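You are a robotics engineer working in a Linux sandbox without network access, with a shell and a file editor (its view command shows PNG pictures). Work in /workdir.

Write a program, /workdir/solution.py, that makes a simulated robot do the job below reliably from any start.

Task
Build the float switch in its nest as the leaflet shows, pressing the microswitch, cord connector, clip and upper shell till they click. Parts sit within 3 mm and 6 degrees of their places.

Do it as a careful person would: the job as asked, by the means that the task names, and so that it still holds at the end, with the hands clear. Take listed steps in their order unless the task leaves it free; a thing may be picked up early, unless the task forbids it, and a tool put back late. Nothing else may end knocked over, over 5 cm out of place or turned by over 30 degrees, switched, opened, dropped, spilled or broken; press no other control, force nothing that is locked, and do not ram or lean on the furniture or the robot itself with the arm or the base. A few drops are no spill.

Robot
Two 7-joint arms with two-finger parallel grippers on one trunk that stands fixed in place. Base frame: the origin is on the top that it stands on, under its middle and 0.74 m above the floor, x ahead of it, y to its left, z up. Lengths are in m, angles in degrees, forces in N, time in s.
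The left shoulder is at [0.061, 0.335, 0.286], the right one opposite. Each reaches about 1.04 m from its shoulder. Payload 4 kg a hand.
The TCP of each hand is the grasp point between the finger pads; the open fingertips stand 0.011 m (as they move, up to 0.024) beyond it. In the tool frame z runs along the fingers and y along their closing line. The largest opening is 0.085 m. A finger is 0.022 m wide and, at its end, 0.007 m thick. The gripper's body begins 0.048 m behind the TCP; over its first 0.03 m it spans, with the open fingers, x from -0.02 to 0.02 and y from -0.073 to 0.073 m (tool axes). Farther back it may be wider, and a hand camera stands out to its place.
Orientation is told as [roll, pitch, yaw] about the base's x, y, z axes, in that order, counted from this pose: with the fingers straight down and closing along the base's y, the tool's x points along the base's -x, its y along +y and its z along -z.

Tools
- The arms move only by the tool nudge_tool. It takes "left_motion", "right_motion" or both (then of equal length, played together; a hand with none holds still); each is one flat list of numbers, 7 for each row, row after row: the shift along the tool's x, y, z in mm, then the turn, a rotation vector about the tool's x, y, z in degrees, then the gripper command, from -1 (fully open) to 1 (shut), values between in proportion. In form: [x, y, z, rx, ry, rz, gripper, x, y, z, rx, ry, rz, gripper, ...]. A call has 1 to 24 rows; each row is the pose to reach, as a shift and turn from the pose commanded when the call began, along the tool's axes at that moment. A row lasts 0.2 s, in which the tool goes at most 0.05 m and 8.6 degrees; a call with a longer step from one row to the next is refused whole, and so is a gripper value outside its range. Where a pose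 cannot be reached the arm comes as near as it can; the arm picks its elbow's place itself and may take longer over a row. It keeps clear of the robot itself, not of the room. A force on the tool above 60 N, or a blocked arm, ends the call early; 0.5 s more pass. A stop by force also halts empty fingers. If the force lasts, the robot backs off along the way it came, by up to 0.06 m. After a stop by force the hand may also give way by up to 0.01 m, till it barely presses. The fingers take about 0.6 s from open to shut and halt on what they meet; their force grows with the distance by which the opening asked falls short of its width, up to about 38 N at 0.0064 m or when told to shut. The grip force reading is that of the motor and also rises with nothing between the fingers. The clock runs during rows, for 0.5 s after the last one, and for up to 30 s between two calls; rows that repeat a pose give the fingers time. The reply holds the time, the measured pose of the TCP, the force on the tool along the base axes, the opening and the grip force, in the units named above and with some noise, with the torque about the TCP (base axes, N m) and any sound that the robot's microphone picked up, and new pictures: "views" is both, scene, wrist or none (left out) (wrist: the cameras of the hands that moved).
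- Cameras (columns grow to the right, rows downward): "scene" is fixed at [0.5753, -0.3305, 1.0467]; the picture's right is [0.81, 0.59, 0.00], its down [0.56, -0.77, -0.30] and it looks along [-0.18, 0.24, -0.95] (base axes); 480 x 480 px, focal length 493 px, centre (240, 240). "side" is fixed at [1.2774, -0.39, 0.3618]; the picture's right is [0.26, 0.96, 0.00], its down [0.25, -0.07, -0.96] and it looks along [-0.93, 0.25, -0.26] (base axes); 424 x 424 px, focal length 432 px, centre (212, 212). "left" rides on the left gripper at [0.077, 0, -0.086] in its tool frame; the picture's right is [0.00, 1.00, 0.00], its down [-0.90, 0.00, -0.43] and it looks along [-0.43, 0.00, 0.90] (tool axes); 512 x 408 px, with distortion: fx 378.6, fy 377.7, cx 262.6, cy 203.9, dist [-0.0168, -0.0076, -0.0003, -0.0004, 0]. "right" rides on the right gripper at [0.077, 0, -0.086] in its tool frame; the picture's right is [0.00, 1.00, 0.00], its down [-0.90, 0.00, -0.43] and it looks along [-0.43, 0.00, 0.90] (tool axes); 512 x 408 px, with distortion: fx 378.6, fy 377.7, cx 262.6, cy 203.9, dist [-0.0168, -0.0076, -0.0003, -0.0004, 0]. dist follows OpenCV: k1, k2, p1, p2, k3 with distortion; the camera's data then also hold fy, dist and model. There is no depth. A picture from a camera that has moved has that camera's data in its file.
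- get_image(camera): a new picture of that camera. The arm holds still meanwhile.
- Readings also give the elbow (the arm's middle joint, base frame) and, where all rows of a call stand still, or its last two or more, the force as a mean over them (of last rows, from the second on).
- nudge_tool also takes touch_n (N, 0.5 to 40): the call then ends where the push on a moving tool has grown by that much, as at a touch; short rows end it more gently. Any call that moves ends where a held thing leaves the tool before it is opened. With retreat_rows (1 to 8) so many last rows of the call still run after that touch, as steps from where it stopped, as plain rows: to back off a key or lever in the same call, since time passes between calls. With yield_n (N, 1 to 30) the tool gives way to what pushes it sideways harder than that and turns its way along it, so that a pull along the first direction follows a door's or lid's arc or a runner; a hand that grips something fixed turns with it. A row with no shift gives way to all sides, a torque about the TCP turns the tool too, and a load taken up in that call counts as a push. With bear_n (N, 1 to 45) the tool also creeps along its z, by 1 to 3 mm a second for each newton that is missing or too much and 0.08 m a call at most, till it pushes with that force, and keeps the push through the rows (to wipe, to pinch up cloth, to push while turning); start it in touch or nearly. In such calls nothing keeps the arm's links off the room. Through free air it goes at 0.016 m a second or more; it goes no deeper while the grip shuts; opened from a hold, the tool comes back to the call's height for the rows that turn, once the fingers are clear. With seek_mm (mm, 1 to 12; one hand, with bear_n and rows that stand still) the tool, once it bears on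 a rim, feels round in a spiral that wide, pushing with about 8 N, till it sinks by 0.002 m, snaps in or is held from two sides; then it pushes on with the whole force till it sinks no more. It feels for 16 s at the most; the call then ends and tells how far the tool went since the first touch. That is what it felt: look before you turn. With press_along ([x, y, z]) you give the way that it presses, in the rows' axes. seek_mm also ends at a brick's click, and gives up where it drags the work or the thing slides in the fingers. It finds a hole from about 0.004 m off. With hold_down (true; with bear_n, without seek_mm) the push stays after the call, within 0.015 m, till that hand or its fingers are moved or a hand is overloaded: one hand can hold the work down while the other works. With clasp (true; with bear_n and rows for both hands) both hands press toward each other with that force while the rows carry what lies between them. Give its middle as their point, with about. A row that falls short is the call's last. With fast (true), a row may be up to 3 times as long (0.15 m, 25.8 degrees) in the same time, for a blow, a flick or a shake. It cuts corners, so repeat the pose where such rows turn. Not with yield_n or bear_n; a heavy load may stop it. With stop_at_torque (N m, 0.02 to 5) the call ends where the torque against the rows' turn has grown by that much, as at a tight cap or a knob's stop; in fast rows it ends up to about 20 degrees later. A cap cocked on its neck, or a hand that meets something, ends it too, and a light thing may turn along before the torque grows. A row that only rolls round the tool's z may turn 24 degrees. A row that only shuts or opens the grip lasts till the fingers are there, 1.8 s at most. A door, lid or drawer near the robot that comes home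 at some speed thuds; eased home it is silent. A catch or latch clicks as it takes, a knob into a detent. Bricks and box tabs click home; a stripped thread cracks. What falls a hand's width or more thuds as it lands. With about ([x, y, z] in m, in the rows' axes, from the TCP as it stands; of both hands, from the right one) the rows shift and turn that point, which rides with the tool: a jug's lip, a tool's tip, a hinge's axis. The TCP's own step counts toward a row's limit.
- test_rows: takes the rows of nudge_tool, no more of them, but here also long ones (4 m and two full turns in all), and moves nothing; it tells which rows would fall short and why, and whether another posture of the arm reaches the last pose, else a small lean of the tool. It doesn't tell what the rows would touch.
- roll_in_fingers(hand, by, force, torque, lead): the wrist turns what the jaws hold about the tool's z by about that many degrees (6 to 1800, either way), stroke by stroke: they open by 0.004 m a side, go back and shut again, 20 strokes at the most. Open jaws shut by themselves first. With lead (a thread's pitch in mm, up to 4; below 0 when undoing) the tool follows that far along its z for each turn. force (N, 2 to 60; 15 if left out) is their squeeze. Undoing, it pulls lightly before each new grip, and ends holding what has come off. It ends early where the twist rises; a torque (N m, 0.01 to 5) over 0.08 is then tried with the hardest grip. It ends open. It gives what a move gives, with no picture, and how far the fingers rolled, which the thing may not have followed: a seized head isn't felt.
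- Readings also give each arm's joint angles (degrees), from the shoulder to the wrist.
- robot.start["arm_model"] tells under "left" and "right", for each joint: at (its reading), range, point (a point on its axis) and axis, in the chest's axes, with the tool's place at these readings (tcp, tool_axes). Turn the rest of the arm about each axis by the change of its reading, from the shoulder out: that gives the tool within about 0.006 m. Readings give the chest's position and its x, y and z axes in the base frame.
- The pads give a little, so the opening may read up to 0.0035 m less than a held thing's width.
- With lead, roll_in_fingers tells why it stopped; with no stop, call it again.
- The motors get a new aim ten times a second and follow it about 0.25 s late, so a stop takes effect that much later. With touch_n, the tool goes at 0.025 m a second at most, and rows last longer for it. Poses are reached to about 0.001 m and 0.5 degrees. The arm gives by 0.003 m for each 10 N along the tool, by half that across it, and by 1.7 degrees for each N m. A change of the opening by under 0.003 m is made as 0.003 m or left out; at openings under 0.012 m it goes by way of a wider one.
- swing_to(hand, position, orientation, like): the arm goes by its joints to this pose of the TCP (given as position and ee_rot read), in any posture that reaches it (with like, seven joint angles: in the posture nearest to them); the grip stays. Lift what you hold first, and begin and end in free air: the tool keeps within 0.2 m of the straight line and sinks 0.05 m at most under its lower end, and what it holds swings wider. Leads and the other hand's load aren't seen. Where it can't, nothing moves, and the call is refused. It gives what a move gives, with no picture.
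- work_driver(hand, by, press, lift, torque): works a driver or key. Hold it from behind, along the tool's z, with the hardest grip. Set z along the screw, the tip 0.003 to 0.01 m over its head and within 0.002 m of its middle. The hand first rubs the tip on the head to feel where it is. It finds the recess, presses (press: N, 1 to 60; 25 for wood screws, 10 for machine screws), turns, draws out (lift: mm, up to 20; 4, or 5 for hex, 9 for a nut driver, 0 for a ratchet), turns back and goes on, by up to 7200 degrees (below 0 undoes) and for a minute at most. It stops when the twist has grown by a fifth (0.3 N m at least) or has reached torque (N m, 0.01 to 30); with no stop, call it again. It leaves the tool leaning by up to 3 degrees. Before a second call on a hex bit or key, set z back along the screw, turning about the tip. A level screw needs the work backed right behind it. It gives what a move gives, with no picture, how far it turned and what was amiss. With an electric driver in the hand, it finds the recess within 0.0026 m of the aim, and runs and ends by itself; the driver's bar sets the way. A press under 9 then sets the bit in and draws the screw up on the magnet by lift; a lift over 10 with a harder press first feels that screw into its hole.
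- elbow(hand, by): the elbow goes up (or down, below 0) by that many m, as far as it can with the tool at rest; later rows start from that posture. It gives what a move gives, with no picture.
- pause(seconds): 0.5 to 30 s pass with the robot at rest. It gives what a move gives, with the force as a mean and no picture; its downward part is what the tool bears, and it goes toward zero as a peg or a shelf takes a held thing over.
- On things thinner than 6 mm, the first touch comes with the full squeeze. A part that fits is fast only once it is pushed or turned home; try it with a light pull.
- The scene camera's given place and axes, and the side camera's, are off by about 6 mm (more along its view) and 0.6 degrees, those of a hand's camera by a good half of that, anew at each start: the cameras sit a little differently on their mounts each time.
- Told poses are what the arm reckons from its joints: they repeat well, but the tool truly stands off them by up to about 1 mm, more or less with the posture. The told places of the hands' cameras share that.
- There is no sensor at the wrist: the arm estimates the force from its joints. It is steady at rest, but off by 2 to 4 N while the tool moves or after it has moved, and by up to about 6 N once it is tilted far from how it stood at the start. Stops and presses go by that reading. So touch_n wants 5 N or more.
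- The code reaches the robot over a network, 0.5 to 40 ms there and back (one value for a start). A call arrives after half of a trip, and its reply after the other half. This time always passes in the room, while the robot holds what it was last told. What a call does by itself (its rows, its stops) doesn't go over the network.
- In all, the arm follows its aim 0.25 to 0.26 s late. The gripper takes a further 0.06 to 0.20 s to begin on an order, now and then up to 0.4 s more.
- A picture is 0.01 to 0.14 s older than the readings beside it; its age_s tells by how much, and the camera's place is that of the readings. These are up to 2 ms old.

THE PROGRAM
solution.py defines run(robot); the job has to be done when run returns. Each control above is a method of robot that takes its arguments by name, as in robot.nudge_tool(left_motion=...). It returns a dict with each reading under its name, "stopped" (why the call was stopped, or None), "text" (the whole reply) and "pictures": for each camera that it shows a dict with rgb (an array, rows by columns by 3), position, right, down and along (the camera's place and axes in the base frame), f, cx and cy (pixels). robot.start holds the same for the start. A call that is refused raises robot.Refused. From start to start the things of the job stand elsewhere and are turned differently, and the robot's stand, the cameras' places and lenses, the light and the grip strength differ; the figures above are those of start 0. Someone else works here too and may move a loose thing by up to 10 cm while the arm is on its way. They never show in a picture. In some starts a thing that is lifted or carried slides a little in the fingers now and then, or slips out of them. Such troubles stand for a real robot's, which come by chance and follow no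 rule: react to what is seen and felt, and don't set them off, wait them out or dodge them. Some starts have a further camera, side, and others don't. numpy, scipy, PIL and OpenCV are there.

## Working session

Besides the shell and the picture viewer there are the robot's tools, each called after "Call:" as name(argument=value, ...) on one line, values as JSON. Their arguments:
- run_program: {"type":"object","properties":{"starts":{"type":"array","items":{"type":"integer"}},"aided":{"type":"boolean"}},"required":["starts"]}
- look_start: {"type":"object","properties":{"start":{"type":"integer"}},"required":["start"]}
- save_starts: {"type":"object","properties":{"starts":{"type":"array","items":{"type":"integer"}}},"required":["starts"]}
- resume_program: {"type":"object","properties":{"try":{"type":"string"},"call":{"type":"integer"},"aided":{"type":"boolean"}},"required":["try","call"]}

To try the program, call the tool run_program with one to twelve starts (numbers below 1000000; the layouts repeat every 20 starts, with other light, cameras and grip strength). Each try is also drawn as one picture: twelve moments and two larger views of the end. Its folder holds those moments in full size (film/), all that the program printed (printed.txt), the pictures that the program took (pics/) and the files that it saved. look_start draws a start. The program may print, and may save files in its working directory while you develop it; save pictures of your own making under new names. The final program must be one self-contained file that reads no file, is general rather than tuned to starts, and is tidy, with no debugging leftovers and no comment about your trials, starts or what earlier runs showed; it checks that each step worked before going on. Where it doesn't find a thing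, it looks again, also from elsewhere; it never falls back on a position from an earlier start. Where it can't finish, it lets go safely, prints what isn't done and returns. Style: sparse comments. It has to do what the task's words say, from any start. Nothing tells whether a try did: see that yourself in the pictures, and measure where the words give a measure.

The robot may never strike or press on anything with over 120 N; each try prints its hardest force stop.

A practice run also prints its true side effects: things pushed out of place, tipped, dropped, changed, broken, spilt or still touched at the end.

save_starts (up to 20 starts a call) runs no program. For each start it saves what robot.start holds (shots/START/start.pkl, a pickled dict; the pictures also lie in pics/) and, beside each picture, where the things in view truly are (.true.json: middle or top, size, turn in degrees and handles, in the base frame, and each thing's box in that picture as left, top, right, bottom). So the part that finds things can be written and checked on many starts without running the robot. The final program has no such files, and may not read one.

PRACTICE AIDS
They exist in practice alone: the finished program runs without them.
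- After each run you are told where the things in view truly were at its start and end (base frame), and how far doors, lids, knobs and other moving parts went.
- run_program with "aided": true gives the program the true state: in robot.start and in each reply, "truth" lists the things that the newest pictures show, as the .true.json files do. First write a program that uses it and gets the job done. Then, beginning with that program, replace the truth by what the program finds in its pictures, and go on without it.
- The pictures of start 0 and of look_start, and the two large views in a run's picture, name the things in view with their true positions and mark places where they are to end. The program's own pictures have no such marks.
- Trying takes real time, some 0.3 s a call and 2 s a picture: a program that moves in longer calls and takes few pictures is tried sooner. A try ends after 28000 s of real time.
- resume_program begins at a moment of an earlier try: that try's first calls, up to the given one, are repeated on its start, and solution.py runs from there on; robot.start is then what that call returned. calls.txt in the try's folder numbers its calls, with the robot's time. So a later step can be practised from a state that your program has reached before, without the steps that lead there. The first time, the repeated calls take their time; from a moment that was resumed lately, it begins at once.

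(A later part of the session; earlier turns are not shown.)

```bash
cd /workdir && for s in 172 183; do echo "#### $s"; awk '/===== striker/{f=1} f' runs/070_start$s/notes.txt | grep -v "^in hand\|^track\|^recognise" | sed 's/the force on the tool changed.*//' | cut -c1-190; done
```

```text
#### 172
===== striker 330.4 185
grasp (0, 0) True left width 0.018 lie None
gripped (378.6 116.5 -0.2 | 0.0 -0.0 -3.6) 0.605 width 0.018 in hand (-0.3 0.1 0.1 | 0.1 -0.1 0.1)
SLID (-1.1 -0.1 -1.7 | -0.0 2.2 -0.1) kept 0.431 free 0.675 px 2.113 
nest moved (-0.2 0.1 0.5 | 0.0 -0.0 0.0) 0.67 / lower shell (0.2 0.0 0.0 | -0.0 -0.0 -0.2) 0.44 / ball cage (0.5 0.3 -0.0 | -0.0 0.0 -0.3) 0.58
hover error (-0.8 -0.3 34.3 | 0.1 2.2 0.1)
nest moved (0.1 -0.2 -0.0 | -0.0 -0.0 -0.0) 0.71 / lower shell (0.2 0.0 -0.0 | -0.0 -0.0 -0.3) 0.44 / ball cage (0.6 0.3 -0.0 | -0.0 -0.0 -0.3) 0.52
hover error (-1.7 -0.2 18.2 | 0.0 -0.0 -0.2)
   [nudge_tool t=354.0] stopped in row 13 (left hand): 
down (-1.0 0.3 11.6 | 0.1 0.0 -0.0) [0.9 1.3 1.8] proud 11.591
nest moved (-0.2 0.3 -0.1 | 0.0 -0.0 0.0) 0.74 / lower shell (0.3 0.1 -0.0 | -0.0 -0.0 -0.3) 0.44 / ball cage (0.6 0.3 0.0 | 0.0 -0.0 -0.3) 0.49
hover error (-1.6 -0.2 22.9 | 0.0 0.0 -0.2)
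nest moved (0.1 0.0 -0.0 | -0.0 -0.0 -0.0) 0.68 / lower shell (0.2 0.1 -0.0 | -0.0 -0.0 -0.3) 0.45 / ball cage (0.6 0.3 0.0 | -0.0 0.0 -0.4) 0.52
hover error (-1.6 -0.1 17.9 | 0.0 0.0 -0.1)
   [nudge_tool t=361.0] stopped in row 12 (left hand): 
down (-0.7 -0.1 11.7 | 0.1 0.0 0.1) [1.3 1.  1.5] proud 11.685
nest moved (-0.0 -0.3 0.0 | -0.0 -0.0 0.0) 0.73 / lower shell (0.3 0.1 -0.0 | -0.0 -0.0 -0.2) 0.45 / ball cage (0.6 0.3 0.0 | 0.0 -0.0 -0.5) 0.48
hover error (-2.2 -0.0 23.4 | 0.0 -0.0 -0.1)
nest moved (-0.1 0.0 0.1 | 0.0 -0.0 -0.0) 0.69 / lower shell (0.3 0.1 -0.0 | -0.0 -0.0 -0.3) 0.43 / ball cage (0.5 0.4 -0.0 | 0.0 -0.0 -0.5) 0.48
hover error (-0.9 0.1 18.2 | 0.0 -0.0 -0.1)
   [nudge_tool t=368.3] stopped in row 13 (left hand): 
down (-1.3 0.2 11.4 | 0.1 0.0 0.1) [1.  1.  1.8] proud 11.391
nest moved (0.3 -0.0 -0.3 | -0.0 -0.0 -0.0) 0.68 / lower shell (0.3 0.1 -0.0 | -0.0 -0.0 -0.3) 0.46 / ball cage (0.6 0.4 -0.0 | 0.0 0.0 -0.5) 0.52
hover error (0.4 -0.0 22.9 | 0.0 -0.0 0.1)
nest moved (-0.2 0.1 0.3 | 0.0 -0.0 0.0) 0.68 / lower shell (0.3 0.1 -0.0 | -0.0 -0.0 -0.3) 0.43 / ball cage (0.6 0.4 0.0 | 0.0 -0.0 -0.5) 0.51
hover error (-0.5 -0.3 17.6 | 0.0 -0.0 -0.1)
   [nudge_tool t=375.2] stopped in row 12 (left hand): 
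down (-0.7 -0.2 10.9 | 0.1 0.0 0.1) [0.7 0.6 1.7] proud 10.949
nest moved (0.0 0.1 -0.0 | -0.0 -0.0 -0.0) 0.66 / lower shell (0.4 0.1 -0.0 | -0.0 -0.0 -0.3) 0.44 / ball cage (0.6 0.3 -0.0 | -0.0 -0.0 -0.4) 0.54
hover error (-1.8 -0.7 23.9 | 0.0 -0.0 -0.1)
nest moved (0.2 -0.1 0.0 | -0.0 -0.0 -0.0) 0.69 / lower shell (0.4 0.1 -0.0 | -0.0 -0.0 -0.3) 0.46 / ball cage (0.5 0.1 -0.0 | -0.0 -0.0 -0.1) 0.50
hover error (-0.6 0.6 18.9 | 0.0 -0.0 -0.4)
   [nudge_tool t=382.6] stopped in row 14 (left hand): 
down (-0.9 -0.2 11.1 | 0.1 0.0 -0.2) [0.9 0.8 1.9] proud 11.153
nest moved (-0.3 -0.2 -0.0 | -0.0 -0.0 0.0) 0.74 / lower shell (0.4 0.2 -0.0 | -0.0 -0.0 -0.3) 0.45 / ball cage (0.6 0.2 0.0 | -0.0 0.0 -0.1) 0.51
hover error (-0.8 0.9 23.3 | -0.0 0.0 -0.4)
nest moved (-0.0 0.4 -0.0 | 0.0 -0.0 -0.0) 0.72 / lower shell (0.4 0.1 -0.0 | -0.0 -0.0 -0.3) 0.44 / ball cage (0.6 0.3 0.0 | 0.0 -0.0 -0.3) 0.49
hover error (-1.3 -0.4 18.5 | 0.0 -0.0 0.3)
   [nudge_tool t=389.6] stopped in row 12 (left hand): 
down (-0.9 -0.3 11.4 | 0.1 0.0 -0.1) [-0.9  1.2  2.7] proud 11.387
nest moved (-0.0 -0.2 0.1 | -0.0 -0.0 0.0) 0.73 / lower shell (0.4 0.1 -0.0 | -0.0 -0.0 -0.3) 0.45 / ball cage (0.6 0.3 0.0 | 0.0 0.0 -0.2) 0.50
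hover error (-2.7 -0.9 23.4 | 0.0 0.0 -0.3)
nest moved (0.2 -0.0 0.0 | -0.0 -0.0 0.0) 0.71 / lower shell (0.4 0.1 -0.0 | -0.0 -0.0 -0.3) 0.45 / ball cage (0.6 0.4 -0.0 | 0.0 -0.0 -0.3) 0.53
hover error (-1.1 -0.5 18.7 | 0.0 -0.0 -0.2)
   [nudge_tool t=396.7] stopped in row 13 (left hand): 
down (-1.4 0.1 11.4 | 0.1 0.0 -0.1) [-0.6  1.7  3. ] proud 11.41
nest moved (-0.1 0.1 0.1 | -0.0 -0.0 -0.0) 0.69 / lower shell (0.5 0.2 -0.0 | -0.0 -0.0 -0.3) 0.46 / ball cage (0.6 0.4 0.0 | 0.0 -0.0 -0.4) 0.55
hover error (1.7 -0.2 23.3 | 0.0 0.0 -0.1)
nest moved (0.1 0.2 -0.1 | 0.0 -0.0 0.0) 0.69 / lower shell (0.4 0.1 -0.0 | -0.0 -0.0 -0.3) 0.49 / ball cage (0.6 0.3 -0.0 | 0.0 -0.0 -0.3) 0.51
hover error (-1.3 0.1 18.1 | 0.0 0.0 -0.2)
down (0.1 0.4 -1.7 | 0.1 0.0 -0.1) [0.  1.2 2.1] proud -1.64
nest moved (0.1 0.1 0.1 | -0.0 -0.0 0.0) 0.68 / lower shell (0.6 0.3 -0.0 | -0.0 -0.0 -0.4) 0.45 / ball cage (0.7 0.3 0.0 | 0.0 0.0 -0.3) 0.55
built striker (-0.2 0.3 0.3 | -0.1 0.4 -0.6) 0.668 
===== steel ball 408.4 256
grasp (0, 0) True right width 0.019 lie None
gripped (261.1 -474.0 -0.1 | 0.0 -0.0 80.0) 0.316 width 0.019 in hand (-0.2 -0.1 0.3 | -0.0 -0.1 0.1)
nest moved (-1.3 -0.6 -0.0 | 0.0 -0.0 0.1) 0.85 / lower shell (0.4 0.1 0.0 | -0.0 -0.0 -0.3) 0.61 / ball cage (0.5 0.4 0.0 | 0.0 -0.0 -0.4) 0.67
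hover error (1.4 0.5 48.7 | -0.2 -0.1 -0.3)
nest moved (-0.2 -0.0 -0.3 | -0.0 -0.0 -0.0) 0.85 / lower shell (0.4 0.1 -0.0 | -0.0 -0.0 -0.4) 0.63 / ball cage (0.4 0.5 0.0 | 0.0 -0.0 -0.5) 0.68
hover error (-0.1 -0.1 23.1 | -0.2 -0.1 -0.2)
down (0.2 -0.3 7.4 | -0.3 -0.1 -0.0) [-0.4 -0.2  1.2] proud 7.457
nest moved (0.2 0.2 -0.1 | 0.0 -0.0 0.0) 0.83 / lower shell (0.4 0.1 -0.0 | -0.0 -0.0 -0.3) 0.65 / ball cage (0.4 0.5 0.0 | -0.0 0.0 -0.4) 0.70
built steel ball (-0.2 0.0 0.5 | -0.1 -0.3 0.1) 0.553 
===== clip 444.8 279
grasp (0, 0) True left width 0.033 lie None
gripped (212.9 24.9 -0.3 | -0.1 0.5 59.9) 0.584 width 0.033 in hand (-0.5 -0.1 -0.5 | -0.1 0.3 -0.0)
nest moved (-0.4 0.2 0.3 | 0.0 -0.0 -0.2) 0.68 / lower shell (0.3 0.1 -0.0 | -0.0 -0.0 -0.5) 0.36 / ball cage (0.5 0.6 -0.0 | -0.0 -0.0 -0.4) 0.38
hover error (0.7 -0.0 40.5 | -0.1 0.1 0.2)
nest moved (-0.1 -0.1 -0.2 | -0.0 -0.0 -0.0) 0.71 / lower shell (0.8 0.1 0.0 | -0.0 0.0 -0.5) 0.27 / ball cage (0.7 0.5 0.0 | 0.0 0.0 -0.4) 0.31
hover error (0.3 0.0 13.1 | -0.1 0.0 0.1)
down (0.3 0.3 4.1 | 0.0 -0.1 0.3) [0.  1.5 5.3] proud 4.094
nest moved (1.6 -0.0 -0.5 | 0.0 -0.0 0.1) 0.69 / lower shell (0.3 0.3 0.0 | -0.0 -0.0 -0.3) 0.47 / ball cage (0.5 0.5 -0.0 | -0.0 0.0 -0.4) 0.20
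built clip (0.1 -0.0 1.7 | -0.1 -0.6 -0.0) 0.522 
   [nudge_tool t=487.4] stopped in row 14 (left hand): 
press touch (-0.5 0.1 0.0 | -0.1 0.0 0.0) [1.4 0.1 2.8]
push 0.01 [ 1.5 -0.9 16.1] (-0.8 0.1 0.5 | 0.3 0.6 0.0)
push 0.013 [ 1.3 -0.9 21. ] (-1.2 -0.0 0.7 | 0.3 0.7 0.1)
   [nudge_tool t=491.2] heard: snap
push 0.016 [ 2.2 -1.3 24.3] (-1.1 -0.0 1.6 | 0.5 0.9 0.1)
===== upper shell 495.3 311
grasp (0, 0) True left width 0.057 lie None
gripped (416.0 -97.5 0.7 | -0.1 -0.4 70.0) 0.804 width 0.057 in hand (-0.1 0.0 -0.0 | 0.0 -0.5 0.1)
SLID (1.0 -0.3 -0.9 | 0.0 -1.4 -0.7) kept 0.382 free 0.727 px 1.794 
nest moved (0.1 -0.1 0.9 | -0.0 -0.0 -0.1) 0.64 / lower shell (0.0 0.3 -0.0 | -0.0 -0.0 -0.3) 0.27 / ball cage (0.5 0.6 0.0 | -0.0 -0.0 -0.3) 0.22
hover error (1.4 -0.7 54.5 | -0.2 -1.5 -0.8)
SLID (-1.1 0.2 -0.0 | -0.0 1.0 0.5) kept 0.476 free 0.753 px 2.029 
nest moved (-0.1 0.1 -0.2 | -0.0 0.0 -0.0) 0.63 / lower shell (-0.0 0.3 -0.0 | -0.0 -0.0 -0.3) 0.37 / ball cage (0.4 0.5 0.0 | 0.0 0.0 -0.4) 0.00
hover error (-0.5 0.0 25.7 | -0.1 0.6 0.1)
nest moved (-0.0 -0.0 -0.2 | 0.0 0.0 0.0) 0.62 / lower shell (0.0 0.3 -0.0 | -0.0 -0.0 -0.3) 0.31 / ball cage (0.4 0.5 0.0 | 0.0 0.0 -0.4) 0.00
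hover error (0.6 0.3 25.8 | 0.1 -0.1 -0.1)
   [nudge_tool t=530.8] stopped in row 13 (left hand): 
down (0.7 0.3 17.2 | 0.1 0.0 0.0) [-2.   0.3  2.6] proud 17.223
nest moved (-0.1 -0.1 -0.0 | -0.0 0.0 -0.0) 0.64 / lower shell (0.3 0.4 0.0 | 0.0 -0.0 -0.4) 0.26 / ball cage (0.2 0.5 -0.0 | -0.0 -0.0 -0.4) 0.28
hover error (0.7 0.1 30.2 | 0.0 -0.0 -0.1)
nest moved (0.1 0.0 0.1 | -0.0 0.0 -0.0) 0.62 / lower shell (0.1 0.3 -0.0 | -0.0 -0.0 -0.3) 0.29 / ball cage (0.1 0.5 -0.0 | -0.0 -0.0 -0.3) 0.13
hover error (1.0 0.3 25.7 | 0.1 -0.1 -0.1)
   [nudge_tool t=539.0] stopped in row 13 (left hand): 
down (0.7 0.3 16.7 | 0.0 0.0 0.1) [0.5 1.5 2.6] proud 16.754
nest moved (-0.0 0.1 0.1 | -0.0 0.0 0.0) 0.63 / lower shell (0.2 0.5 -0.0 | -0.0 -0.0 -0.4) 0.27 / ball cage (0.2 0.6 -0.0 | -0.0 -0.0 -0.4) 0.29
hover error (-0.0 0.1 30.3 | 0.0 -0.0 -0.1)
nest moved (0.0 0.0 -0.2 | 0.0 0.0 0.0) 0.63 / lower shell (0.1 0.4 -0.0 | -0.0 -0.0 -0.3) 0.28 / ball cage (0.0 0.5 -0.0 | -0.0 -0.0 -0.3) 0.14
hover error (0.3 0.4 26.1 | 0.0 -0.0 -0.1)
   [nudge_tool t=547.6] stopped in row 15 (left hand): 
down (0.4 0.1 16.3 | 0.0 0.0 0.1) [0.3 0.4 1.3] proud 16.332
SLID (-0.0 -0.1 -0.9 | -0.0 2.4 -0.2) kept 0.54 free 0.681 px 1.572 
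nest moved (-0.1 -0.2 0.0 | -0.0 0.0 -0.0) 0.63 / lower shell (0.1 0.6 -0.0 | -0.0 -0.0 -0.3) 0.28 / ball cage (0.5 0.6 0.0 | -0.0 0.0 -0.3) 0.22
hover error (2.6 0.1 29.6 | 0.0 2.4 -0.3)
nest moved (-0.5 0.1 -0.4 | -0.0 -0.0 0.0) 0.59 / lower shell (0.4 0.3 -0.0 | -0.0 -0.0 -0.3) 0.37 / ball cage (0.5 0.5 0.0 | 0.0 0.0 -0.4) 0.04
hover error (0.8 -0.0 25.5 | -0.0 0.0 -0.3)
down (0.4 0.3 1.7 | -0.0 0.0 -0.3) [ 1.5 -0.2  4.1] proud 1.754
nest moved (0.3 -0.1 0.7 | -0.0 -0.0 -0.1) 0.64 / lower shell (0.3 0.3 0.0 | 0.0 0.0 -0.3) 0.00 / ball cage (0.4 0.5 0.0 | 0.0 0.0 -0.4) 0.00
built upper shell (-0.3 0.2 1.1 | -0.6 -1.1 -0.1) 0.832 
   [nudge_tool t=569.4] stopped in row 14 (left hand): 
press touch (-0.0 -0.0 -0.0 | 0.2 0.0 -0.1) [0.4 2.  2.8]
push 0.01 [ 0.6  1.  17.1] (0.2 -0.2 0.3 | -0.1 -0.4 -0.1)
push 0.013 [ 0.2  1.1 21.9] (0.5 -0.2 0.4 | -0.2 -0.5 -0.1)
push 0.016 [ 0.6  1.2 26.4] (0.6 -0.4 0.7 | -0.3 -0.6 -0.1)
push 0.019 [ 0.1  1.3 30.9] (0.8 -0.5 0.8 | -0.4 -0.8 -0.1)
push 0.022 [-0.1  1.5 35.5] (0.9 -0.5 0.9 | -0.4 -0.9 -0.1)
   [nudge_tool t=576.5] heard: snap
push 0.025 [-0.1 -1.  37.5] (0.7 -0.9 1.8 | -0.5 -1.1 -0.1)
ALL DONE
END sim time 584.6 calls 370 real 853
#### 183
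===== striker 213.3 139
grasp (0, 0) True left width 0.018 lie None
gripped (320.2 104.1 -0.2 | 0.1 0.4 -33.7) 0.701 width 0.018 in hand (0.2 -0.1 -0.3 | -0.1 0.2 0.1)
nest moved (0.2 -0.2 0.4 | 0.0 -0.0 0.0) 0.74 / lower shell (0.3 -0.1 -0.0 | -0.0 -0.0 0.0) 0.51 / ball cage (0.4 -0.1 -0.0 | 0.0 -0.0 -0.4) 0.61
hover error (-0.5 0.3 35.4 | 0.1 0.0 -0.0)
nest moved (-0.2 -0.1 0.1 | 0.0 -0.0 -0.0) 0.75 / lower shell (0.3 -0.1 -0.0 | -0.0 -0.0 -0.1) 0.49 / ball cage (0.4 -0.2 0.0 | 0.0 -0.0 -0.4) 0.54
hover error (-0.7 0.3 18.2 | 0.1 0.0 0.1)
down (0.0 -0.5 -0.1 | 0.1 0.0 0.0) [-1.7  1.   3.2] proud -0.045
nest moved (0.3 0.2 0.1 | 0.0 -0.0 0.0) 0.77 / lower shell (0.4 -0.1 -0.0 | -0.0 -0.0 -0.1) 0.51 / ball cage (0.4 -0.3 0.0 | 0.0 -0.0 -0.3) 0.63
built striker (-0.1 -0.3 0.1 | 0.6 0.0 -0.6) 0.653 
===== steel ball 244.7 161
grasp (0, 0) True left width 0.019 lie None
gripped (739.9 130.1 -0.1 | -0.0 0.0 0.0) 0.343 width 0.019 in hand (-0.0 0.1 -0.3 | -0.2 0.0 -0.2)
nest moved (-0.2 0.0 -0.0 | 0.0 -0.0 0.0) 0.74 / lower shell (0.3 -0.2 0.0 | -0.0 -0.0 0.1) 0.57 / ball cage (0.5 -0.1 0.0 | -0.0 -0.0 -0.5) 0.65
hover error (-0.4 -0.3 48.5 | -0.1 -0.0 0.2)
nest moved (0.0 0.1 -0.3 | 0.0 -0.0 -0.0) 0.75 / lower shell (0.2 -0.2 0.0 | -0.0 -0.0 -0.0) 0.54 / ball cage (0.4 -0.1 0.0 | 0.0 -0.0 -0.5) 0.68
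hover error (-0.1 0.0 22.6 | -0.0 0.0 0.3)
down (0.0 0.1 7.5 | -0.0 0.0 0.3) [-1.   1.   0.4] proud 7.541
nest moved (-0.1 -0.2 -0.0 | 0.0 -0.0 0.0) 0.75 / lower shell (0.2 -0.2 -0.0 | -0.0 -0.0 0.1) 0.58 / ball cage (0.4 -0.1 0.0 | 0.0 0.0 -0.4) 0.65
built steel ball (0.0 -0.1 0.4 | -1.0 -0.0 0.2) 0.64 
===== clip 270.7 182
grasp (0, 0) True left width 0.033 lie None
gripped (537.8 112.9 -0.0 | -0.0 0.2 -99.6) 0.669 width 0.033 in hand (0.2 -0.1 -0.2 | -0.1 0.2 0.1)
nest moved (0.2 0.1 0.3 | 0.0 -0.0 0.0) 0.76 / lower shell (0.3 -0.2 0.0 | -0.0 -0.0 0.1) 0.55 / ball cage (0.5 -0.1 -0.0 | 0.0 -0.0 -0.4) 0.65
hover error (-0.2 -0.1 40.7 | 0.0 0.1 0.2)
nest moved (-0.3 -0.0 -0.1 | 0.0 -0.0 -0.0) 0.77 / lower shell (0.2 -0.2 0.0 | -0.0 -0.0 -0.1) 0.54 / ball cage (0.6 -0.1 0.0 | -0.0 -0.0 -0.5) 0.41
hover error (-0.1 0.0 12.9 | 0.0 0.1 0.5)
down (-0.5 0.3 1.6 | -0.0 0.2 -0.1) [-0.9  0.8  1.6] proud 1.678
nest moved (0.2 -0.1 -0.6 | 0.0 -0.0 0.1) 0.77 / lower shell (0.0 -0.1 0.0 | -0.0 0.0 -0.2) 0.49 / ball cage (0.5 0.1 -0.0 | -0.0 0.0 -0.3) 0.22
built clip (0.2 0.1 1.7 | -0.2 -0.9 -0.0) 0.566 
press touch (-0.6 -0.0 -0.2 | -0.2 0.2 0.0) [-0.3  1.3  5. ]
push 0.01 [-1.2  1.  15. ] (-0.8 0.2 0.1 | -0.4 0.4 0.0)
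   [nudge_tool t=311.5] heard: snap
push 0.013 [-0.4  0.3 15.1] (-1.0 -0.2 1.3 | -0.6 0.6 -0.1)
===== upper shell 315.7 212
grasp (0, 0) True left width 0.057 lie None
gripped (638.7 65.1 0.5 | -0.1 -0.5 90.6) 0.809 width 0.057 in hand (0.2 -0.1 0.7 | -0.0 -0.6 -0.0)
SLID (0.6 -0.1 -1.7 | 0.0 0.1 -0.3) kept 0.579 free 0.836 px 1.995 
nest moved (-0.2 -0.0 0.7 | -0.0 -0.0 -0.1) 0.68 / lower shell (-0.5 -0.3 -0.0 | 0.0 -0.0 -0.1) 0.41 / ball cage (0.4 -0.1 -0.0 | -0.0 -0.0 -0.5) 0.08
hover error (0.3 0.1 55.2 | 0.1 -0.1 0.4)
SLID (-0.5 0.0 0.7 | 0.0 -0.9 0.0) kept 0.545 free 0.836 px 1.421 
nest moved (0.1 0.2 -0.1 | -0.0 0.0 -0.0) 0.64 / lower shell (0.1 -0.1 -0.0 | -0.0 0.0 -0.1) 0.40 / ball cage (0.5 -0.1 -0.0 | 0.0 0.0 -0.4) 0.00
hover error (-0.1 -0.5 26.3 | 0.2 -0.9 -0.0)
nest moved (-0.0 0.0 -0.2 | 0.0 0.0 -0.0) 0.66 / lower shell (-0.2 0.1 -0.0 | -0.0 -0.0 -0.3) 0.39 / ball cage (0.5 -0.1 0.0 | 0.0 0.0 -0.4) 0.00
hover error (0.7 0.0 25.4 | 0.0 -0.2 -0.1)
down (0.5 -0.8 1.2 | -0.0 -0.6 0.0) [-0.3  0.3  2.7] proud 1.668
nest moved (-0.2 0.2 0.0 | 0.0 0.0 0.0) 0.70 / lower shell (0.0 -0.1 -0.0 | 0.0 0.0 -0.2) 0.00 / ball cage (0.5 -0.1 0.0 | 0.0 0.0 -0.4) 0.00
built upper shell (0.4 -0.5 1.1 | -0.0 -1.2 0.1) 0.85 
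   [nudge_tool t=362.6] stopped in row 12 (left hand): 
press touch (0.0 0.2 -0.4 | -0.1 0.1 -0.0) [-1.8 -0.4  1.9]
push 0.01 [-0.9  0.2 14.8] (0.2 0.1 -0.1 | 0.3 -0.3 -0.0)
push 0.013 [-0.9  0.4 18.5] (0.5 0.1 -0.0 | 0.4 -0.4 0.0)
push 0.016 [-0.2 -0.3 22.3] (0.8 0.2 -0.2 | 0.6 -0.5 -0.0)
push 0.019 [ 0.8 -0.3 26.2] (1.0 0.2 -0.1 | 0.8 -0.7 0.0)
push 0.022 [ 0.2  0.8 30.5] (1.4 0.4 0.3 | 0.9 -0.9 0.0)
   [nudge_tool t=369.8] heard: snap
push 0.025 [ 1.3  0.7 33.4] (1.3 0.9 1.0 | 1.0 -0.9 0.0)
ALL DONE
END sim time 377.5 calls 250 real 574
```

```bash
cd /workdir; ls; ls src tools; wc -l src/*; ls runs | tail -30
```

```text
pics
runs
shots
solution.py
src
src_009
src_014
src_020
src_022
src_025
src_030
src_036
src_037
src_038
src_039
src_040
src_041
src_042
src_043
src_046
src_056
src_064
src_065
start0
tools
view
src:
10_head.py
20_mesh.py
25_parts.py
30_view.py
35_chart.py
40_arm.py
50_cell.py
60_build.py

tools:
base.py
build.py
bundle.py
cal_extract.py
cases.py
cellstub.py
collect.py
crop.py
dbg.py
drift.py
drift2.py
ed.py
fingerfit.py
fit.pkl
fit2.pkl
kin.py
land.py
lib.py
mk_sits.py
mkset.py
mont.py
nests.pkl
off.py
pfit.py
refit.py
rep.py
replay.py
shapes.py
show.py
stat_built.py
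t_aim.py
t_c33.py
t_cage.py
t_cal.py
t_cal2.py
t_chart.py
t_dir.py
t_empty.py
t_flip.py
t_home.py
t_hover.py
t_leaf.py
t_leaf2.py
t_leaf3.py
t_low.py
t_mast.py
t_mc.py
t_mc2.py
t_mc3.py
t_off.py
t_off2.py
t_offs.py
t_orth.py
t_reg.py
t_rest.py
t_scene.py
t_sits.py
t_slid.py
t_slid2.py
t_slid3.py
t_slid4.py
t_slid5.py
t_spots.py
t_strk.py
t_strk2.py
t_survey.py
t_upd.py
t_upper.py
tl.py
up.py
x1.py
x_drop.py
x_flip.py
x_mid.py
x_press.py
x_side.py
x_slip.py
   82 src/10_head.py
  143 src/20_mesh.py
  170 src/25_parts.py
  288 src/30_view.py
   96 src/35_chart.py
  350 src/40_arm.py
  406 src/50_cell.py
  393 src/60_build.py
 1928 total
063_start159
064_start157
064_start161
064_start162
064_start163
064_start164
064_start165
064_start166
064_start167
064_start168
064_start169
064_start170
064_start171
065_start159
066_start159
067_start159
068_start159
069_start159
070_start172
070_start173
070_start174
070_start175
070_start176
070_start177
070_start178
070_start179
070_start180
070_start181
070_start182
070_start183
```

```bash
cd /workdir; cat src/60_build.py
```

```text
# ---------------------------------------------------------------- handling

# The fingers come down a stand's z and close along its y. Lie is how the part is to be set down; None means fitted.
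Grip = collections.namedtuple('Grip', 'pose stand width top height limit tilt lie')
Grasp = collections.namedtuple('Grasp', 'cost arm posture rest grip hold opening')
TILTS = sorted(itertools.product(range(-56, 57, 8), range(-18, 19, 6)), key=lambda t: abs(t[0]) + 2.5 * abs(t[1]))
SEATED = 0.0035
WIDEST = 0.07
BENT = 32  # an elbow angle that leaves some reach to spare
STEPS = 16


class Load:
    """A part in the fingers, with its pose in the tool; another pose has to fit proof times better to be believed."""

    def __init__(self, part, grip, pose):
        self.part, self.width, self.lie, self.pose, self.skew = part, grip.width, grip.lie, pose, np.eye(4)
        self.pads, self.picked = shift(z=tip_reach(grip.width) - 0.004), grip.pose
        self.slide, self.proof, self.landings = np.eye(4), 1.33, 0

    def measure(self, view, guesses, others=()):
        """The pose as a picture alone has it, and the share of the edges found."""
        sigma = (2, 0.3, 2, 0.3, 0.1 if self.part.round else 5, 0.7)
        pads = view.tool @ self.pads
        T, share = best_of(fit([view], self.part.model, view.tool @ T, sigma, pads, others) for T in guesses)
        return inv(view.tool) @ T, share

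    def follow(self, view, others):
        """Measures it again, with the skew of the first such measurement taken out; tells whether it has slid."""
        model, was = self.part.model, self.skew @ self.pose
        _, kept = fit([view], model, view.tool @ was, (0.1,) * 6, others=others, spreads=(1, 1))
        swung = [view.tool @ self.pads @ turn(y=a) @ inv(self.pads) @ was
                 for a in ([0] if self.part.round else range(-32, 33, 4))]
        hits = [inv(view.tool) @ T for _, T in ranked(matches(view, model, swung, 0.008, others, level=False))[:3]]
        sunk = [shift(z=z * MM) @ inv(slide) @ was for slide in (np.eye(4), self.slide) for z in range(-1, 4)]
        now, share = self.measure(view, sunk + [shift(y=(was - T)[1, 3]) @ T for T in hits], others)
        moved = np.percentile(np.abs(np.r_[0, Edges(view, model, view.tool @ was, 0).moved(view.tool @ now)]), 90)
        note('in hand', pose_text(inv(was) @ now), 'kept', kept, 'free', share, 'px', moved, view.arm.width)  # dbg
        slid = share > max(self.proof * kept, 0.3) and moved > 1.2
        if slid:
            note('SLID', pose_text(inv(was) @ now), 'kept', kept, 'free', share, 'px', moved, truth_text(view.arm.cell, self.part))  # dbg
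            self.pose, self.slide, self.proof = inv(self.skew) @ now, now @ inv(was), min(self.proof, 1.15)
        return slid


def stand_in(part, across, up):
    """A frame under a part's middle with y and z along two directions in it, and the part's width and height there."""
    R = frame(np.array([np.cross(across, up), across, up]).T)
    pts = apply(inv(R), part.model.vertices)
    low, high = pts.min(0), pts.max(0)
    return R @ shift(*(low + high)[:2] / 2, low[2]), *(high - low)[1:]


def grips(part, pose):
    """Groups of grips on a part, the best group first."""
    poses = [pose @ turn(z=spin) for spin in (part.turns if part.round else [0])]
    usual, sky = (shift(part.grip_x), part.width, part.model.high[2]), pose[2, :3]
    if on_bench(pose):
        yield [Grip(T, *usual, part.grip_z, part.grip_limit, (0, 0), None) for T in poses]
    if lean(pose) < 45:
        for tilt in TILTS:
            yield [Grip(T, *usual, 0.004, part.grip_limit, tilt, np.eye(4)) for T in poses]
        ways = [] if part.round else [(axis, UP) for axis in np.eye(3)[:2]]
    else:
        axis = np.cross(sky, UP) if lean(pose) < 150 else np.cross(sky, [0, 1, 0] if part.radius < 0.035 else [1, 0, 0])
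        ways = [(unit(axis), sky), (np.cross(unit(axis), sky), sky)]
        stand, width, top = stand_in(part, *ways[0])
        for by in (lean(pose) if lean(pose) < 100 else lean(pose) - 90) - np.array([0, 12, 24]):
            yield [Grip(pose, stand, width, top, 0.001, top / 2, (tilt, 0), inv(stand @ turn(y=by)))
                   for tilt in range(0, 61, 6) if abs(by - tilt) <= 60 and width < WIDEST]
    for tilt in TILTS:
        stands = [stand_in(part, *way) for way in ways]
        yield [Grip(pose, stand, width, top, 0.001, top - 0.003, tilt, inv(stand))
               for stand, width, top in stands if width < WIDEST]


class Builder:
    """Takes up the parts and fits them, one after the other."""

    def __init__(self, robot):
        self.cell, self.shunned = Cell(robot), []

    def holds(self, grip, relief):
        """The tool's poses in a grip's stand that keep the hand off everything else, with an opening and a cost."""
        reach, stand = tip_reach(grip.width), grip.pose @ grip.stand
        for flip in (0, 180):
            # From over its narrow end, a shell hides the nest from the camera.
            blind = flip and grip.width > 0.05
            tip = turn(x=grip.tilt[1], y=grip.tilt[0]) @ turn(z=flip) @ DOWN
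            for spare, along in ((0.016, 0), (0.008, 0), (0.008, -0.004), (0.008, 0.004)):
                hold = shift(along, 0, grip.height) @ tip @ shift(z=-reach)
                hand = np.vstack([finger_points(grip.width), finger_points(grip.width + spare), HAND_POINTS])
                hold = shift(z=max(0, 0.001 - relief.room(apply(stand @ hold, hand)))) @ hold
                pads = apply(hold, [(x, s * grip.width / 2, reach) for s in SIDES for x in (-0.006, 0.006)])
                if pads[:, 2].reshape(2, 2).min(1).max() <= grip.limit:
                    yield hold, grip.width + spare, 0.5 * (spare < 0.016) + 0.5 * (along != 0) + 3 * blind
                    break

    def grasps(self, part, group, relief, margin=MARGIN):
        cell = self.cell
        for grip in group:
            for (hold, opening, cost), arm in itertools.product(self.holds(grip, relief), cell.arms):
                q, strain, rest = cell.reach(arm, self.column(grip.pose @ grip.stand @ hold), opening, margin)
                if q is None:
                    continue
                cost += strain + np.abs(q - arm.joints).max() / 200
                if grip.lie is None:
                    ends = self.deliveries(arm, part, inv(grip.stand @ hold), q)
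                    cost += min((end[0] for end in ends), default=math.inf)
                else:
                    set_down = grip.lie @ grip.stand @ hold
                    tips, hand = (apply(set_down, pts)[:, 2].min() for pts in (finger_points(grip.width), HAND_POINTS))
                    cost += math.inf if hand < tips + 0.004 else abs(lean(set_down @ DOWN) - lean(hold @ DOWN)) / 30
                if cost < math.inf:
                    yield Grasp(cost, arm, q, rest, grip, hold, opening)

    def deliveries(self, arm, part, held, start):
        """Ways to bring a held part over its place: cost, posture, the other arm's rest, its pose in the tool."""
        for held in (held, held @ turn(z=180))[:len(part.turns)]:
            q, cost, rest = self.cell.reach(arm, self.column(self.cell.home(part) @ inv(held)), part.width + 0.01)
            if q is not None:
                yield cost + np.abs(q - start).max() / 200, q, rest, held

    def column(self, T):
        """A pose of the tool with the one above it from which it is approached."""
        return [shift(z=max(self.cell.headroom() + 0.035 - T[2, 3], 0.03)) @ T, T]

    def choose_grasp(self, part):
        """The best grasp; after each miss, the next best. Tight ones come last."""
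        relief = self.cell.relief(part)
        grasps = (grasp for margin in (MARGIN, 0) for group in grips(part, part.pose)
                  for grasp in sorted(self.grasps(part, group, relief, margin), key=lambda grasp: grasp.cost))
        options = list(itertools.islice(grasps, part.misses + 1))
        if not options:
            part.lose(part.spot)
            raise Trouble(f'no hand can get at the {part.name}')
        return options[-1]

    def pick(self, part):
        """Lifts a part from where it was found; gives the arm."""
        cell = self.cell
        _, arm, posture, rest, grip, hold, opening = self.choose_grasp(part)
        note('grasp', grip.tilt, grip.lie is None, arm.side, 'width', grip.width, 'lie', None if grip.lie is None else lean(grip.lie))  # dbg
        part.pose, misses = grip.pose, part.misses
        part.misses += 1
        cell.bring(arm, posture, rest)
        arm.open(opening)
        cell.track(arm.look(), part, 0.006)
        above = grip.top + 0.006 - apply(hold, finger_points(opening))[:, 2].min()
        arm.approach(part.pose @ grip.stand @ shift(z=above) @ hold)
        cell.track(arm.look(), part, 0.003)
        free = arm.play([part.pose @ grip.stand @ hold], 0.002, touch_n=7)
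        if free:
            arm.open(0)
        if not free or abs(arm.width - grip.width) > (0.0035 if grip.lie is None else 0.0075):
            arm.open(opening)
            part.lose(part.spot)
            raise Trouble(f'the fingers did not close on the {part.name}')
        view = arm.look()
        middle = grip.stand @ shift(z=grip.top / 2)
        centred = inv(view.tool) @ part.pose @ middle
        centred[1, 3] = 0
        sigma = (1, 0.5, 0.2, 0.5 + abs(grip.tilt[1]) / 2, 0.5, 0.1 if part.round else 3)
        T, _ = fit([view], part.model, view.tool @ centred @ inv(middle), sigma, view.tool @ centred, cell.covers())
        load = arm.load = Load(part, grip._replace(width=arm.width), inv(view.tool) @ T)
        load.skew = load.measure(view, [load.pose], cell.covers())[0] @ inv(load.pose)
        note('gripped', pose_text(T), _, 'width', arm.width, 'in hand', pose_text(grip.stand @ hold @ load.pose))  # dbg
        part.pose, part.spot, part.loose = None, None, part.press is not None
        arm.rise_clear()
        part.astray, part.misses = False, misses * (grip.lie is None)
        self.watch(arm)
        return arm

    def watch(self, arm):
        """Looks whether a part that is to be fitted has slid in the fingers."""
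        if arm.load.lie is None:
            arm.load.follow(arm.look(), self.cell.covers())

    def free_places(self, part, relief):
        """Spots of clear bench round the nest."""
        cell = self.cell
        for chart in cell.charts:
            odd, seen = chart.band(chart.odd, 0, part.radius + 0.02)
            for spot in chart.pts[::12, ::12][((odd[..., 0] < 0.01) & (seen > 0.98))[::12, ::12]] * [1, 1, 0]:
                around = level(np.vstack([circle(*spot[:2], r) for r in np.linspace(0.01, part.radius + 0.025, 5)]), 0)
                if (np.linalg.norm(spot - cell.nest[:3, 3]) < 0.3 and not relief.under(around).any()
                        and all(np.linalg.norm(spot - used) > berth for used, berth in self.shunned)):
                    yield spot

    def resting_place(self, arm):
        """A pose on the bench from which the held part can be taken well, and the way there."""
        cell, load, part = self.cell, arm.load, arm.load.part
        relief = cell.relief(part)
        lies = [part.model.resting(T) for T in (np.eye(4) if load.lie is None else load.lie, load.picked)]
        spots = sorted(self.free_places(part, relief),
                       key=lambda p: np.linalg.norm(p - arm.pose[:3, 3]) + np.linalg.norm(p - cell.nest[:3, 3]) / 2)
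        for lie, limit, spot, yaw in itertools.product(lies, (1.5, 4, math.inf), spots[:120], (0, 180, 90, 270)):
            pose = shift(*spot) @ turn(z=heading(cell.nest) + yaw) @ lie
            q, cost, rest = cell.reach(arm, self.column(pose @ inv(load.pose)), load.width + 0.01)
            if cost < limit and relief.room(apply(pose @ inv(load.pose), HAND_POINTS)) > 0:
                grasps = self.grasps(part, next(grips(part, pose)), relief)
                if limit > 4 or any(grasp.cost + cost < limit + 1 and grasp.posture[3] > BENT for grasp in grasps):
                    return pose, q, rest
        raise Trouble(f'no room for the {part.name}')

    def set_down(self, arm):
        """Puts the held part on the bench."""
        cell, load, part = self.cell, arm.load, arm.load.part
        pose, q, rest = self.resting_place(arm)
        note('set down at', pose_text(pose))  # dbg
        spot = apply(pose, part.model.middle) * [1, 1, 0]
        self.shunned.append((spot, 0.06))
        cell.bring(arm, q, rest)
        self.watch(arm)
        load.landings += 1
        tips = max(0, -apply(pose @ inv(load.pose), finger_points(load.width))[:, 2].min())
        arm.approach(shift(z=tips + 0.012) @ pose @ inv(load.pose))
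        self.watch(arm)
        arm.feel(*(shift(z=z) @ pose @ inv(load.pose) for z in (tips + 0.006, -0.002)))
        early = (arm.pose @ load.pose - pose)[2, 3] > tips + 0.005
        if early and load.landings < 2:
            raise Trouble(f'something lies under the {part.name}')
        self.shunned[-1] = spot, 0.015
        arm.open(load.width + 0.012)
        part.spot, part.top, part.astray = spot, pose[:3, 2], early or load.lie is not None

    def proud(self, part, pose):
        """How far the highest corner of a part's foot stands above its place."""
        (x0, y0, _), (x1, y1, _) = part.model.low, part.model.high
        return apply(pose, level(oblong(x0, x1, y0, y1) * 0.9, 0))[:, 2].max() - self.cell.home(part)[2, 3]

    def insert(self, arm):
        """Lowers the held part into its place and lets go of it there."""
        cell, load, part = self.cell, arm.load, arm.load.part
        options = list(self.deliveries(arm, part, load.pose, arm.joints))
        if not options:
            raise Trouble(f'the {part.name} is held the wrong way for the nest')
        _, q, rest, load.pose = min(options, key=lambda option: option[0])
        cell.bring(arm, q, rest)
        above = cell.top() + 0.003 - cell.home(part)[2, 3]
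        for dx, dy in ((0, 0), (0, 0), (0.7, 0), (-0.7, 0), (0, 0.7), (0, -0.7), (1.4, 0), (-1.4, 0)):
            for look in range(4):
                view = arm.look()
                slid = load.follow(view, cell.covers())
                cell.update(view)
                goal = cell.home(part) @ shift(dx * MM, dy * MM)
                note('hover error', pose_text(inv(goal) @ view.tool @ load.pose))  # dbg
                arm.approach(goal @ shift(part.entry, 0, above) @ inv(load.pose))
                if look and not slid:
                    break
            way, clicks = [(part.entry, 0.005), (0, 0.0025)] * bool(part.entry) + [(0, part.release)], cell.clicks
            arm.feel(*(goal @ shift(x, 0, z) @ inv(load.pose) for x, z in way))
            self.watch(arm)
            proud = self.proud(part, arm.pose @ load.pose)
            note('down', pose_text(inv(goal) @ arm.pose @ load.pose), arm.read('contact_force'), 'proud', proud / MM)  # dbg
            part.loose &= cell.clicks == clicks
            if proud < SEATED + max(part.release, 0) or cell.clicks > clicks:
                break
            load.proof = 1.1
            arm.rise(above - proud + 0.005)
        else:
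            part.misses += 1
            raise Trouble(f'the {part.name} does not go in')
        arm.open(load.width + 0.007)
        part.pose = cell.home(part)
        cell.built.append(part)
        arm.rise(0.035)
        self.inspect(arm.look(), part)

    def inspect(self, view, part):
        """Checks that a part sits in its place, if need be from a second side."""
        cell = self.cell
        if not cell.sits(view, part) and not cell.sits(cell.look_into(part, after=view), part):
            cell.built.remove(part)
            part.lose(part.pose[:3, 3])
            raise Trouble(f'the {part.name} does not sit in its place')

    def press(self, arm, part):
        """Pushes a part down with the shut fingertips, harder and harder, till it clicks."""
        cell, clicks = self.cell, self.cell.clicks
        arm.open(0)
        tool = upright(arm.pose @ DOWN) @ DOWN
        tool[:3, 3] = apply(part.pose, part.press) + tip_reach(0) * UP
        # The arm gives outward under load. The slant cancels that and keeps the loose parts from being jerked about.
        way = -UP - 0.35 * unit(np.r_[tool[:2, 3] - arm.chain.foot, 0]) - 0.1 * cell.nest[:3, 0]
        arm.approach(shift(*-0.007 * way) @ tool)
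        idle = arm.read('contact_force')[2]
        with contextlib.suppress(Trouble):
            arm.feel(shift(*0.004 * way) @ tool)
            note('press touch', pose_text(inv(tool) @ arm.pose), arm.read('contact_force'))  # dbg
            for depth in np.arange(0.01, 0.05, 0.003):
                if cell.clicks > clicks or arm.read('contact_force')[2] - idle > 50:
                    break
                arm.play([shift(*depth * way) @ tool], 0.003)
                note('push', depth, arm.read('contact_force'), pose_text(inv(tool) @ arm.pose))  # dbg
        part.loose = cell.clicks == clicks
        arm.play([shift(*-0.004 * way) @ tool], 0.005)
        arm.rise(0.03)
        arm.open(0.06)
        if part.loose:
            self.take_out(arm, part)

    def take_out(self, arm, part):
        """Puts a part that does not click back on the bench; one that could be upside down is taken to be so."""
        self.inspect(arm.look(), part)
        self.cell.built.remove(part)
        part.spot, part.astray = part.pose[:3, 3] * [1, 1, 0], True
        if part.flip is not None:
            part.pose = part.pose @ part.flip
        note('TROUBLE no click', part.name)  # dbg
        self.set_down(self.pick(part))

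    def clear_away(self, arm):
        """Sets down a part that has been in the nest, and checks the loose part that it may have moved there."""
        self.set_down(arm)
        for part in self.cell.built[-1:]:
            if part.press is None:
                self.inspect(self.cell.look_into(part), part)

    def step(self, part):
        """Takes a part one step toward being fitted, from whatever state things are in."""
        cell = self.cell
        holder = next((arm for arm in cell.arms if arm.load), None)
        if holder:
            self.clear_away(holder)
        elif part in cell.built:
            view = cell.look_into(part)
            self.inspect(view, part)
            self.press(view.arm, part)
        else:
            cell.find(part)
            if cell.in_place(part, part.pose):
                part.pose, part.astray = cell.home(part), False
                cell.built.append(part)
                return
            in_nest = np.linalg.norm(part.spot - cell.nest[:3, 3]) < 0.06
            arm = self.pick(part)
            if arm.load.lie is None:
                self.insert(arm)
                if part.loose:
                    self.press(arm, part)
            elif in_nest:
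                self.clear_away(arm)
            else:
                self.set_down(arm)

    def undone(self):
        return [part for part in self.cell.parts if part.loose or part not in self.cell.built]

    def attempt(self, action, *arguments):
        try:
            action(*arguments)
            return True
        except (Trouble, ValueError, self.cell.robot.Refused) as trouble:
            note('TROUBLE', repr(trouble), self.cell.last['time'], len(self.cell.robot.log))  # dbg
            print(f'Trouble: {trouble}')
            return False

    def let_go(self, arm):
        """Lowers what the hand holds till it touches, and opens."""
        arm.feel(shift(z=0.01 - arm.pose[2, 3]) @ arm.aim)
        arm.open(arm.load.width + 0.012)

    def withdraw(self):
        for arm in self.cell.arms:
            if arm.load and not self.attempt(self.set_down, arm) and arm.load:
                self.attempt(self.let_go, arm)
        for arm in sorted(self.cell.arms, key=lambda arm: arm.pose[2, 3]):
            self.attempt(arm.park)

    def build(self):
        if self.attempt(self.cell.survey) or self.attempt(self.cell.survey):
            while self.undone() and (part := self.undone()[0]).steps < STEPS:
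                note('=====', part.name, self.cell.last['time'], len(self.cell.robot.log))  # dbg
                part.steps += 1
                self.attempt(self.step, part)

    def run(self):
        try:
            self.build()
        finally:
            self.withdraw()
        if self.undone():
            print('Not done:', ', '.join(part.name for part in self.undone()))
        else:
            print('The float switch is built.')
            note('ALL DONE')  # dbg


def run(robot):
    Builder(robot).run()
```

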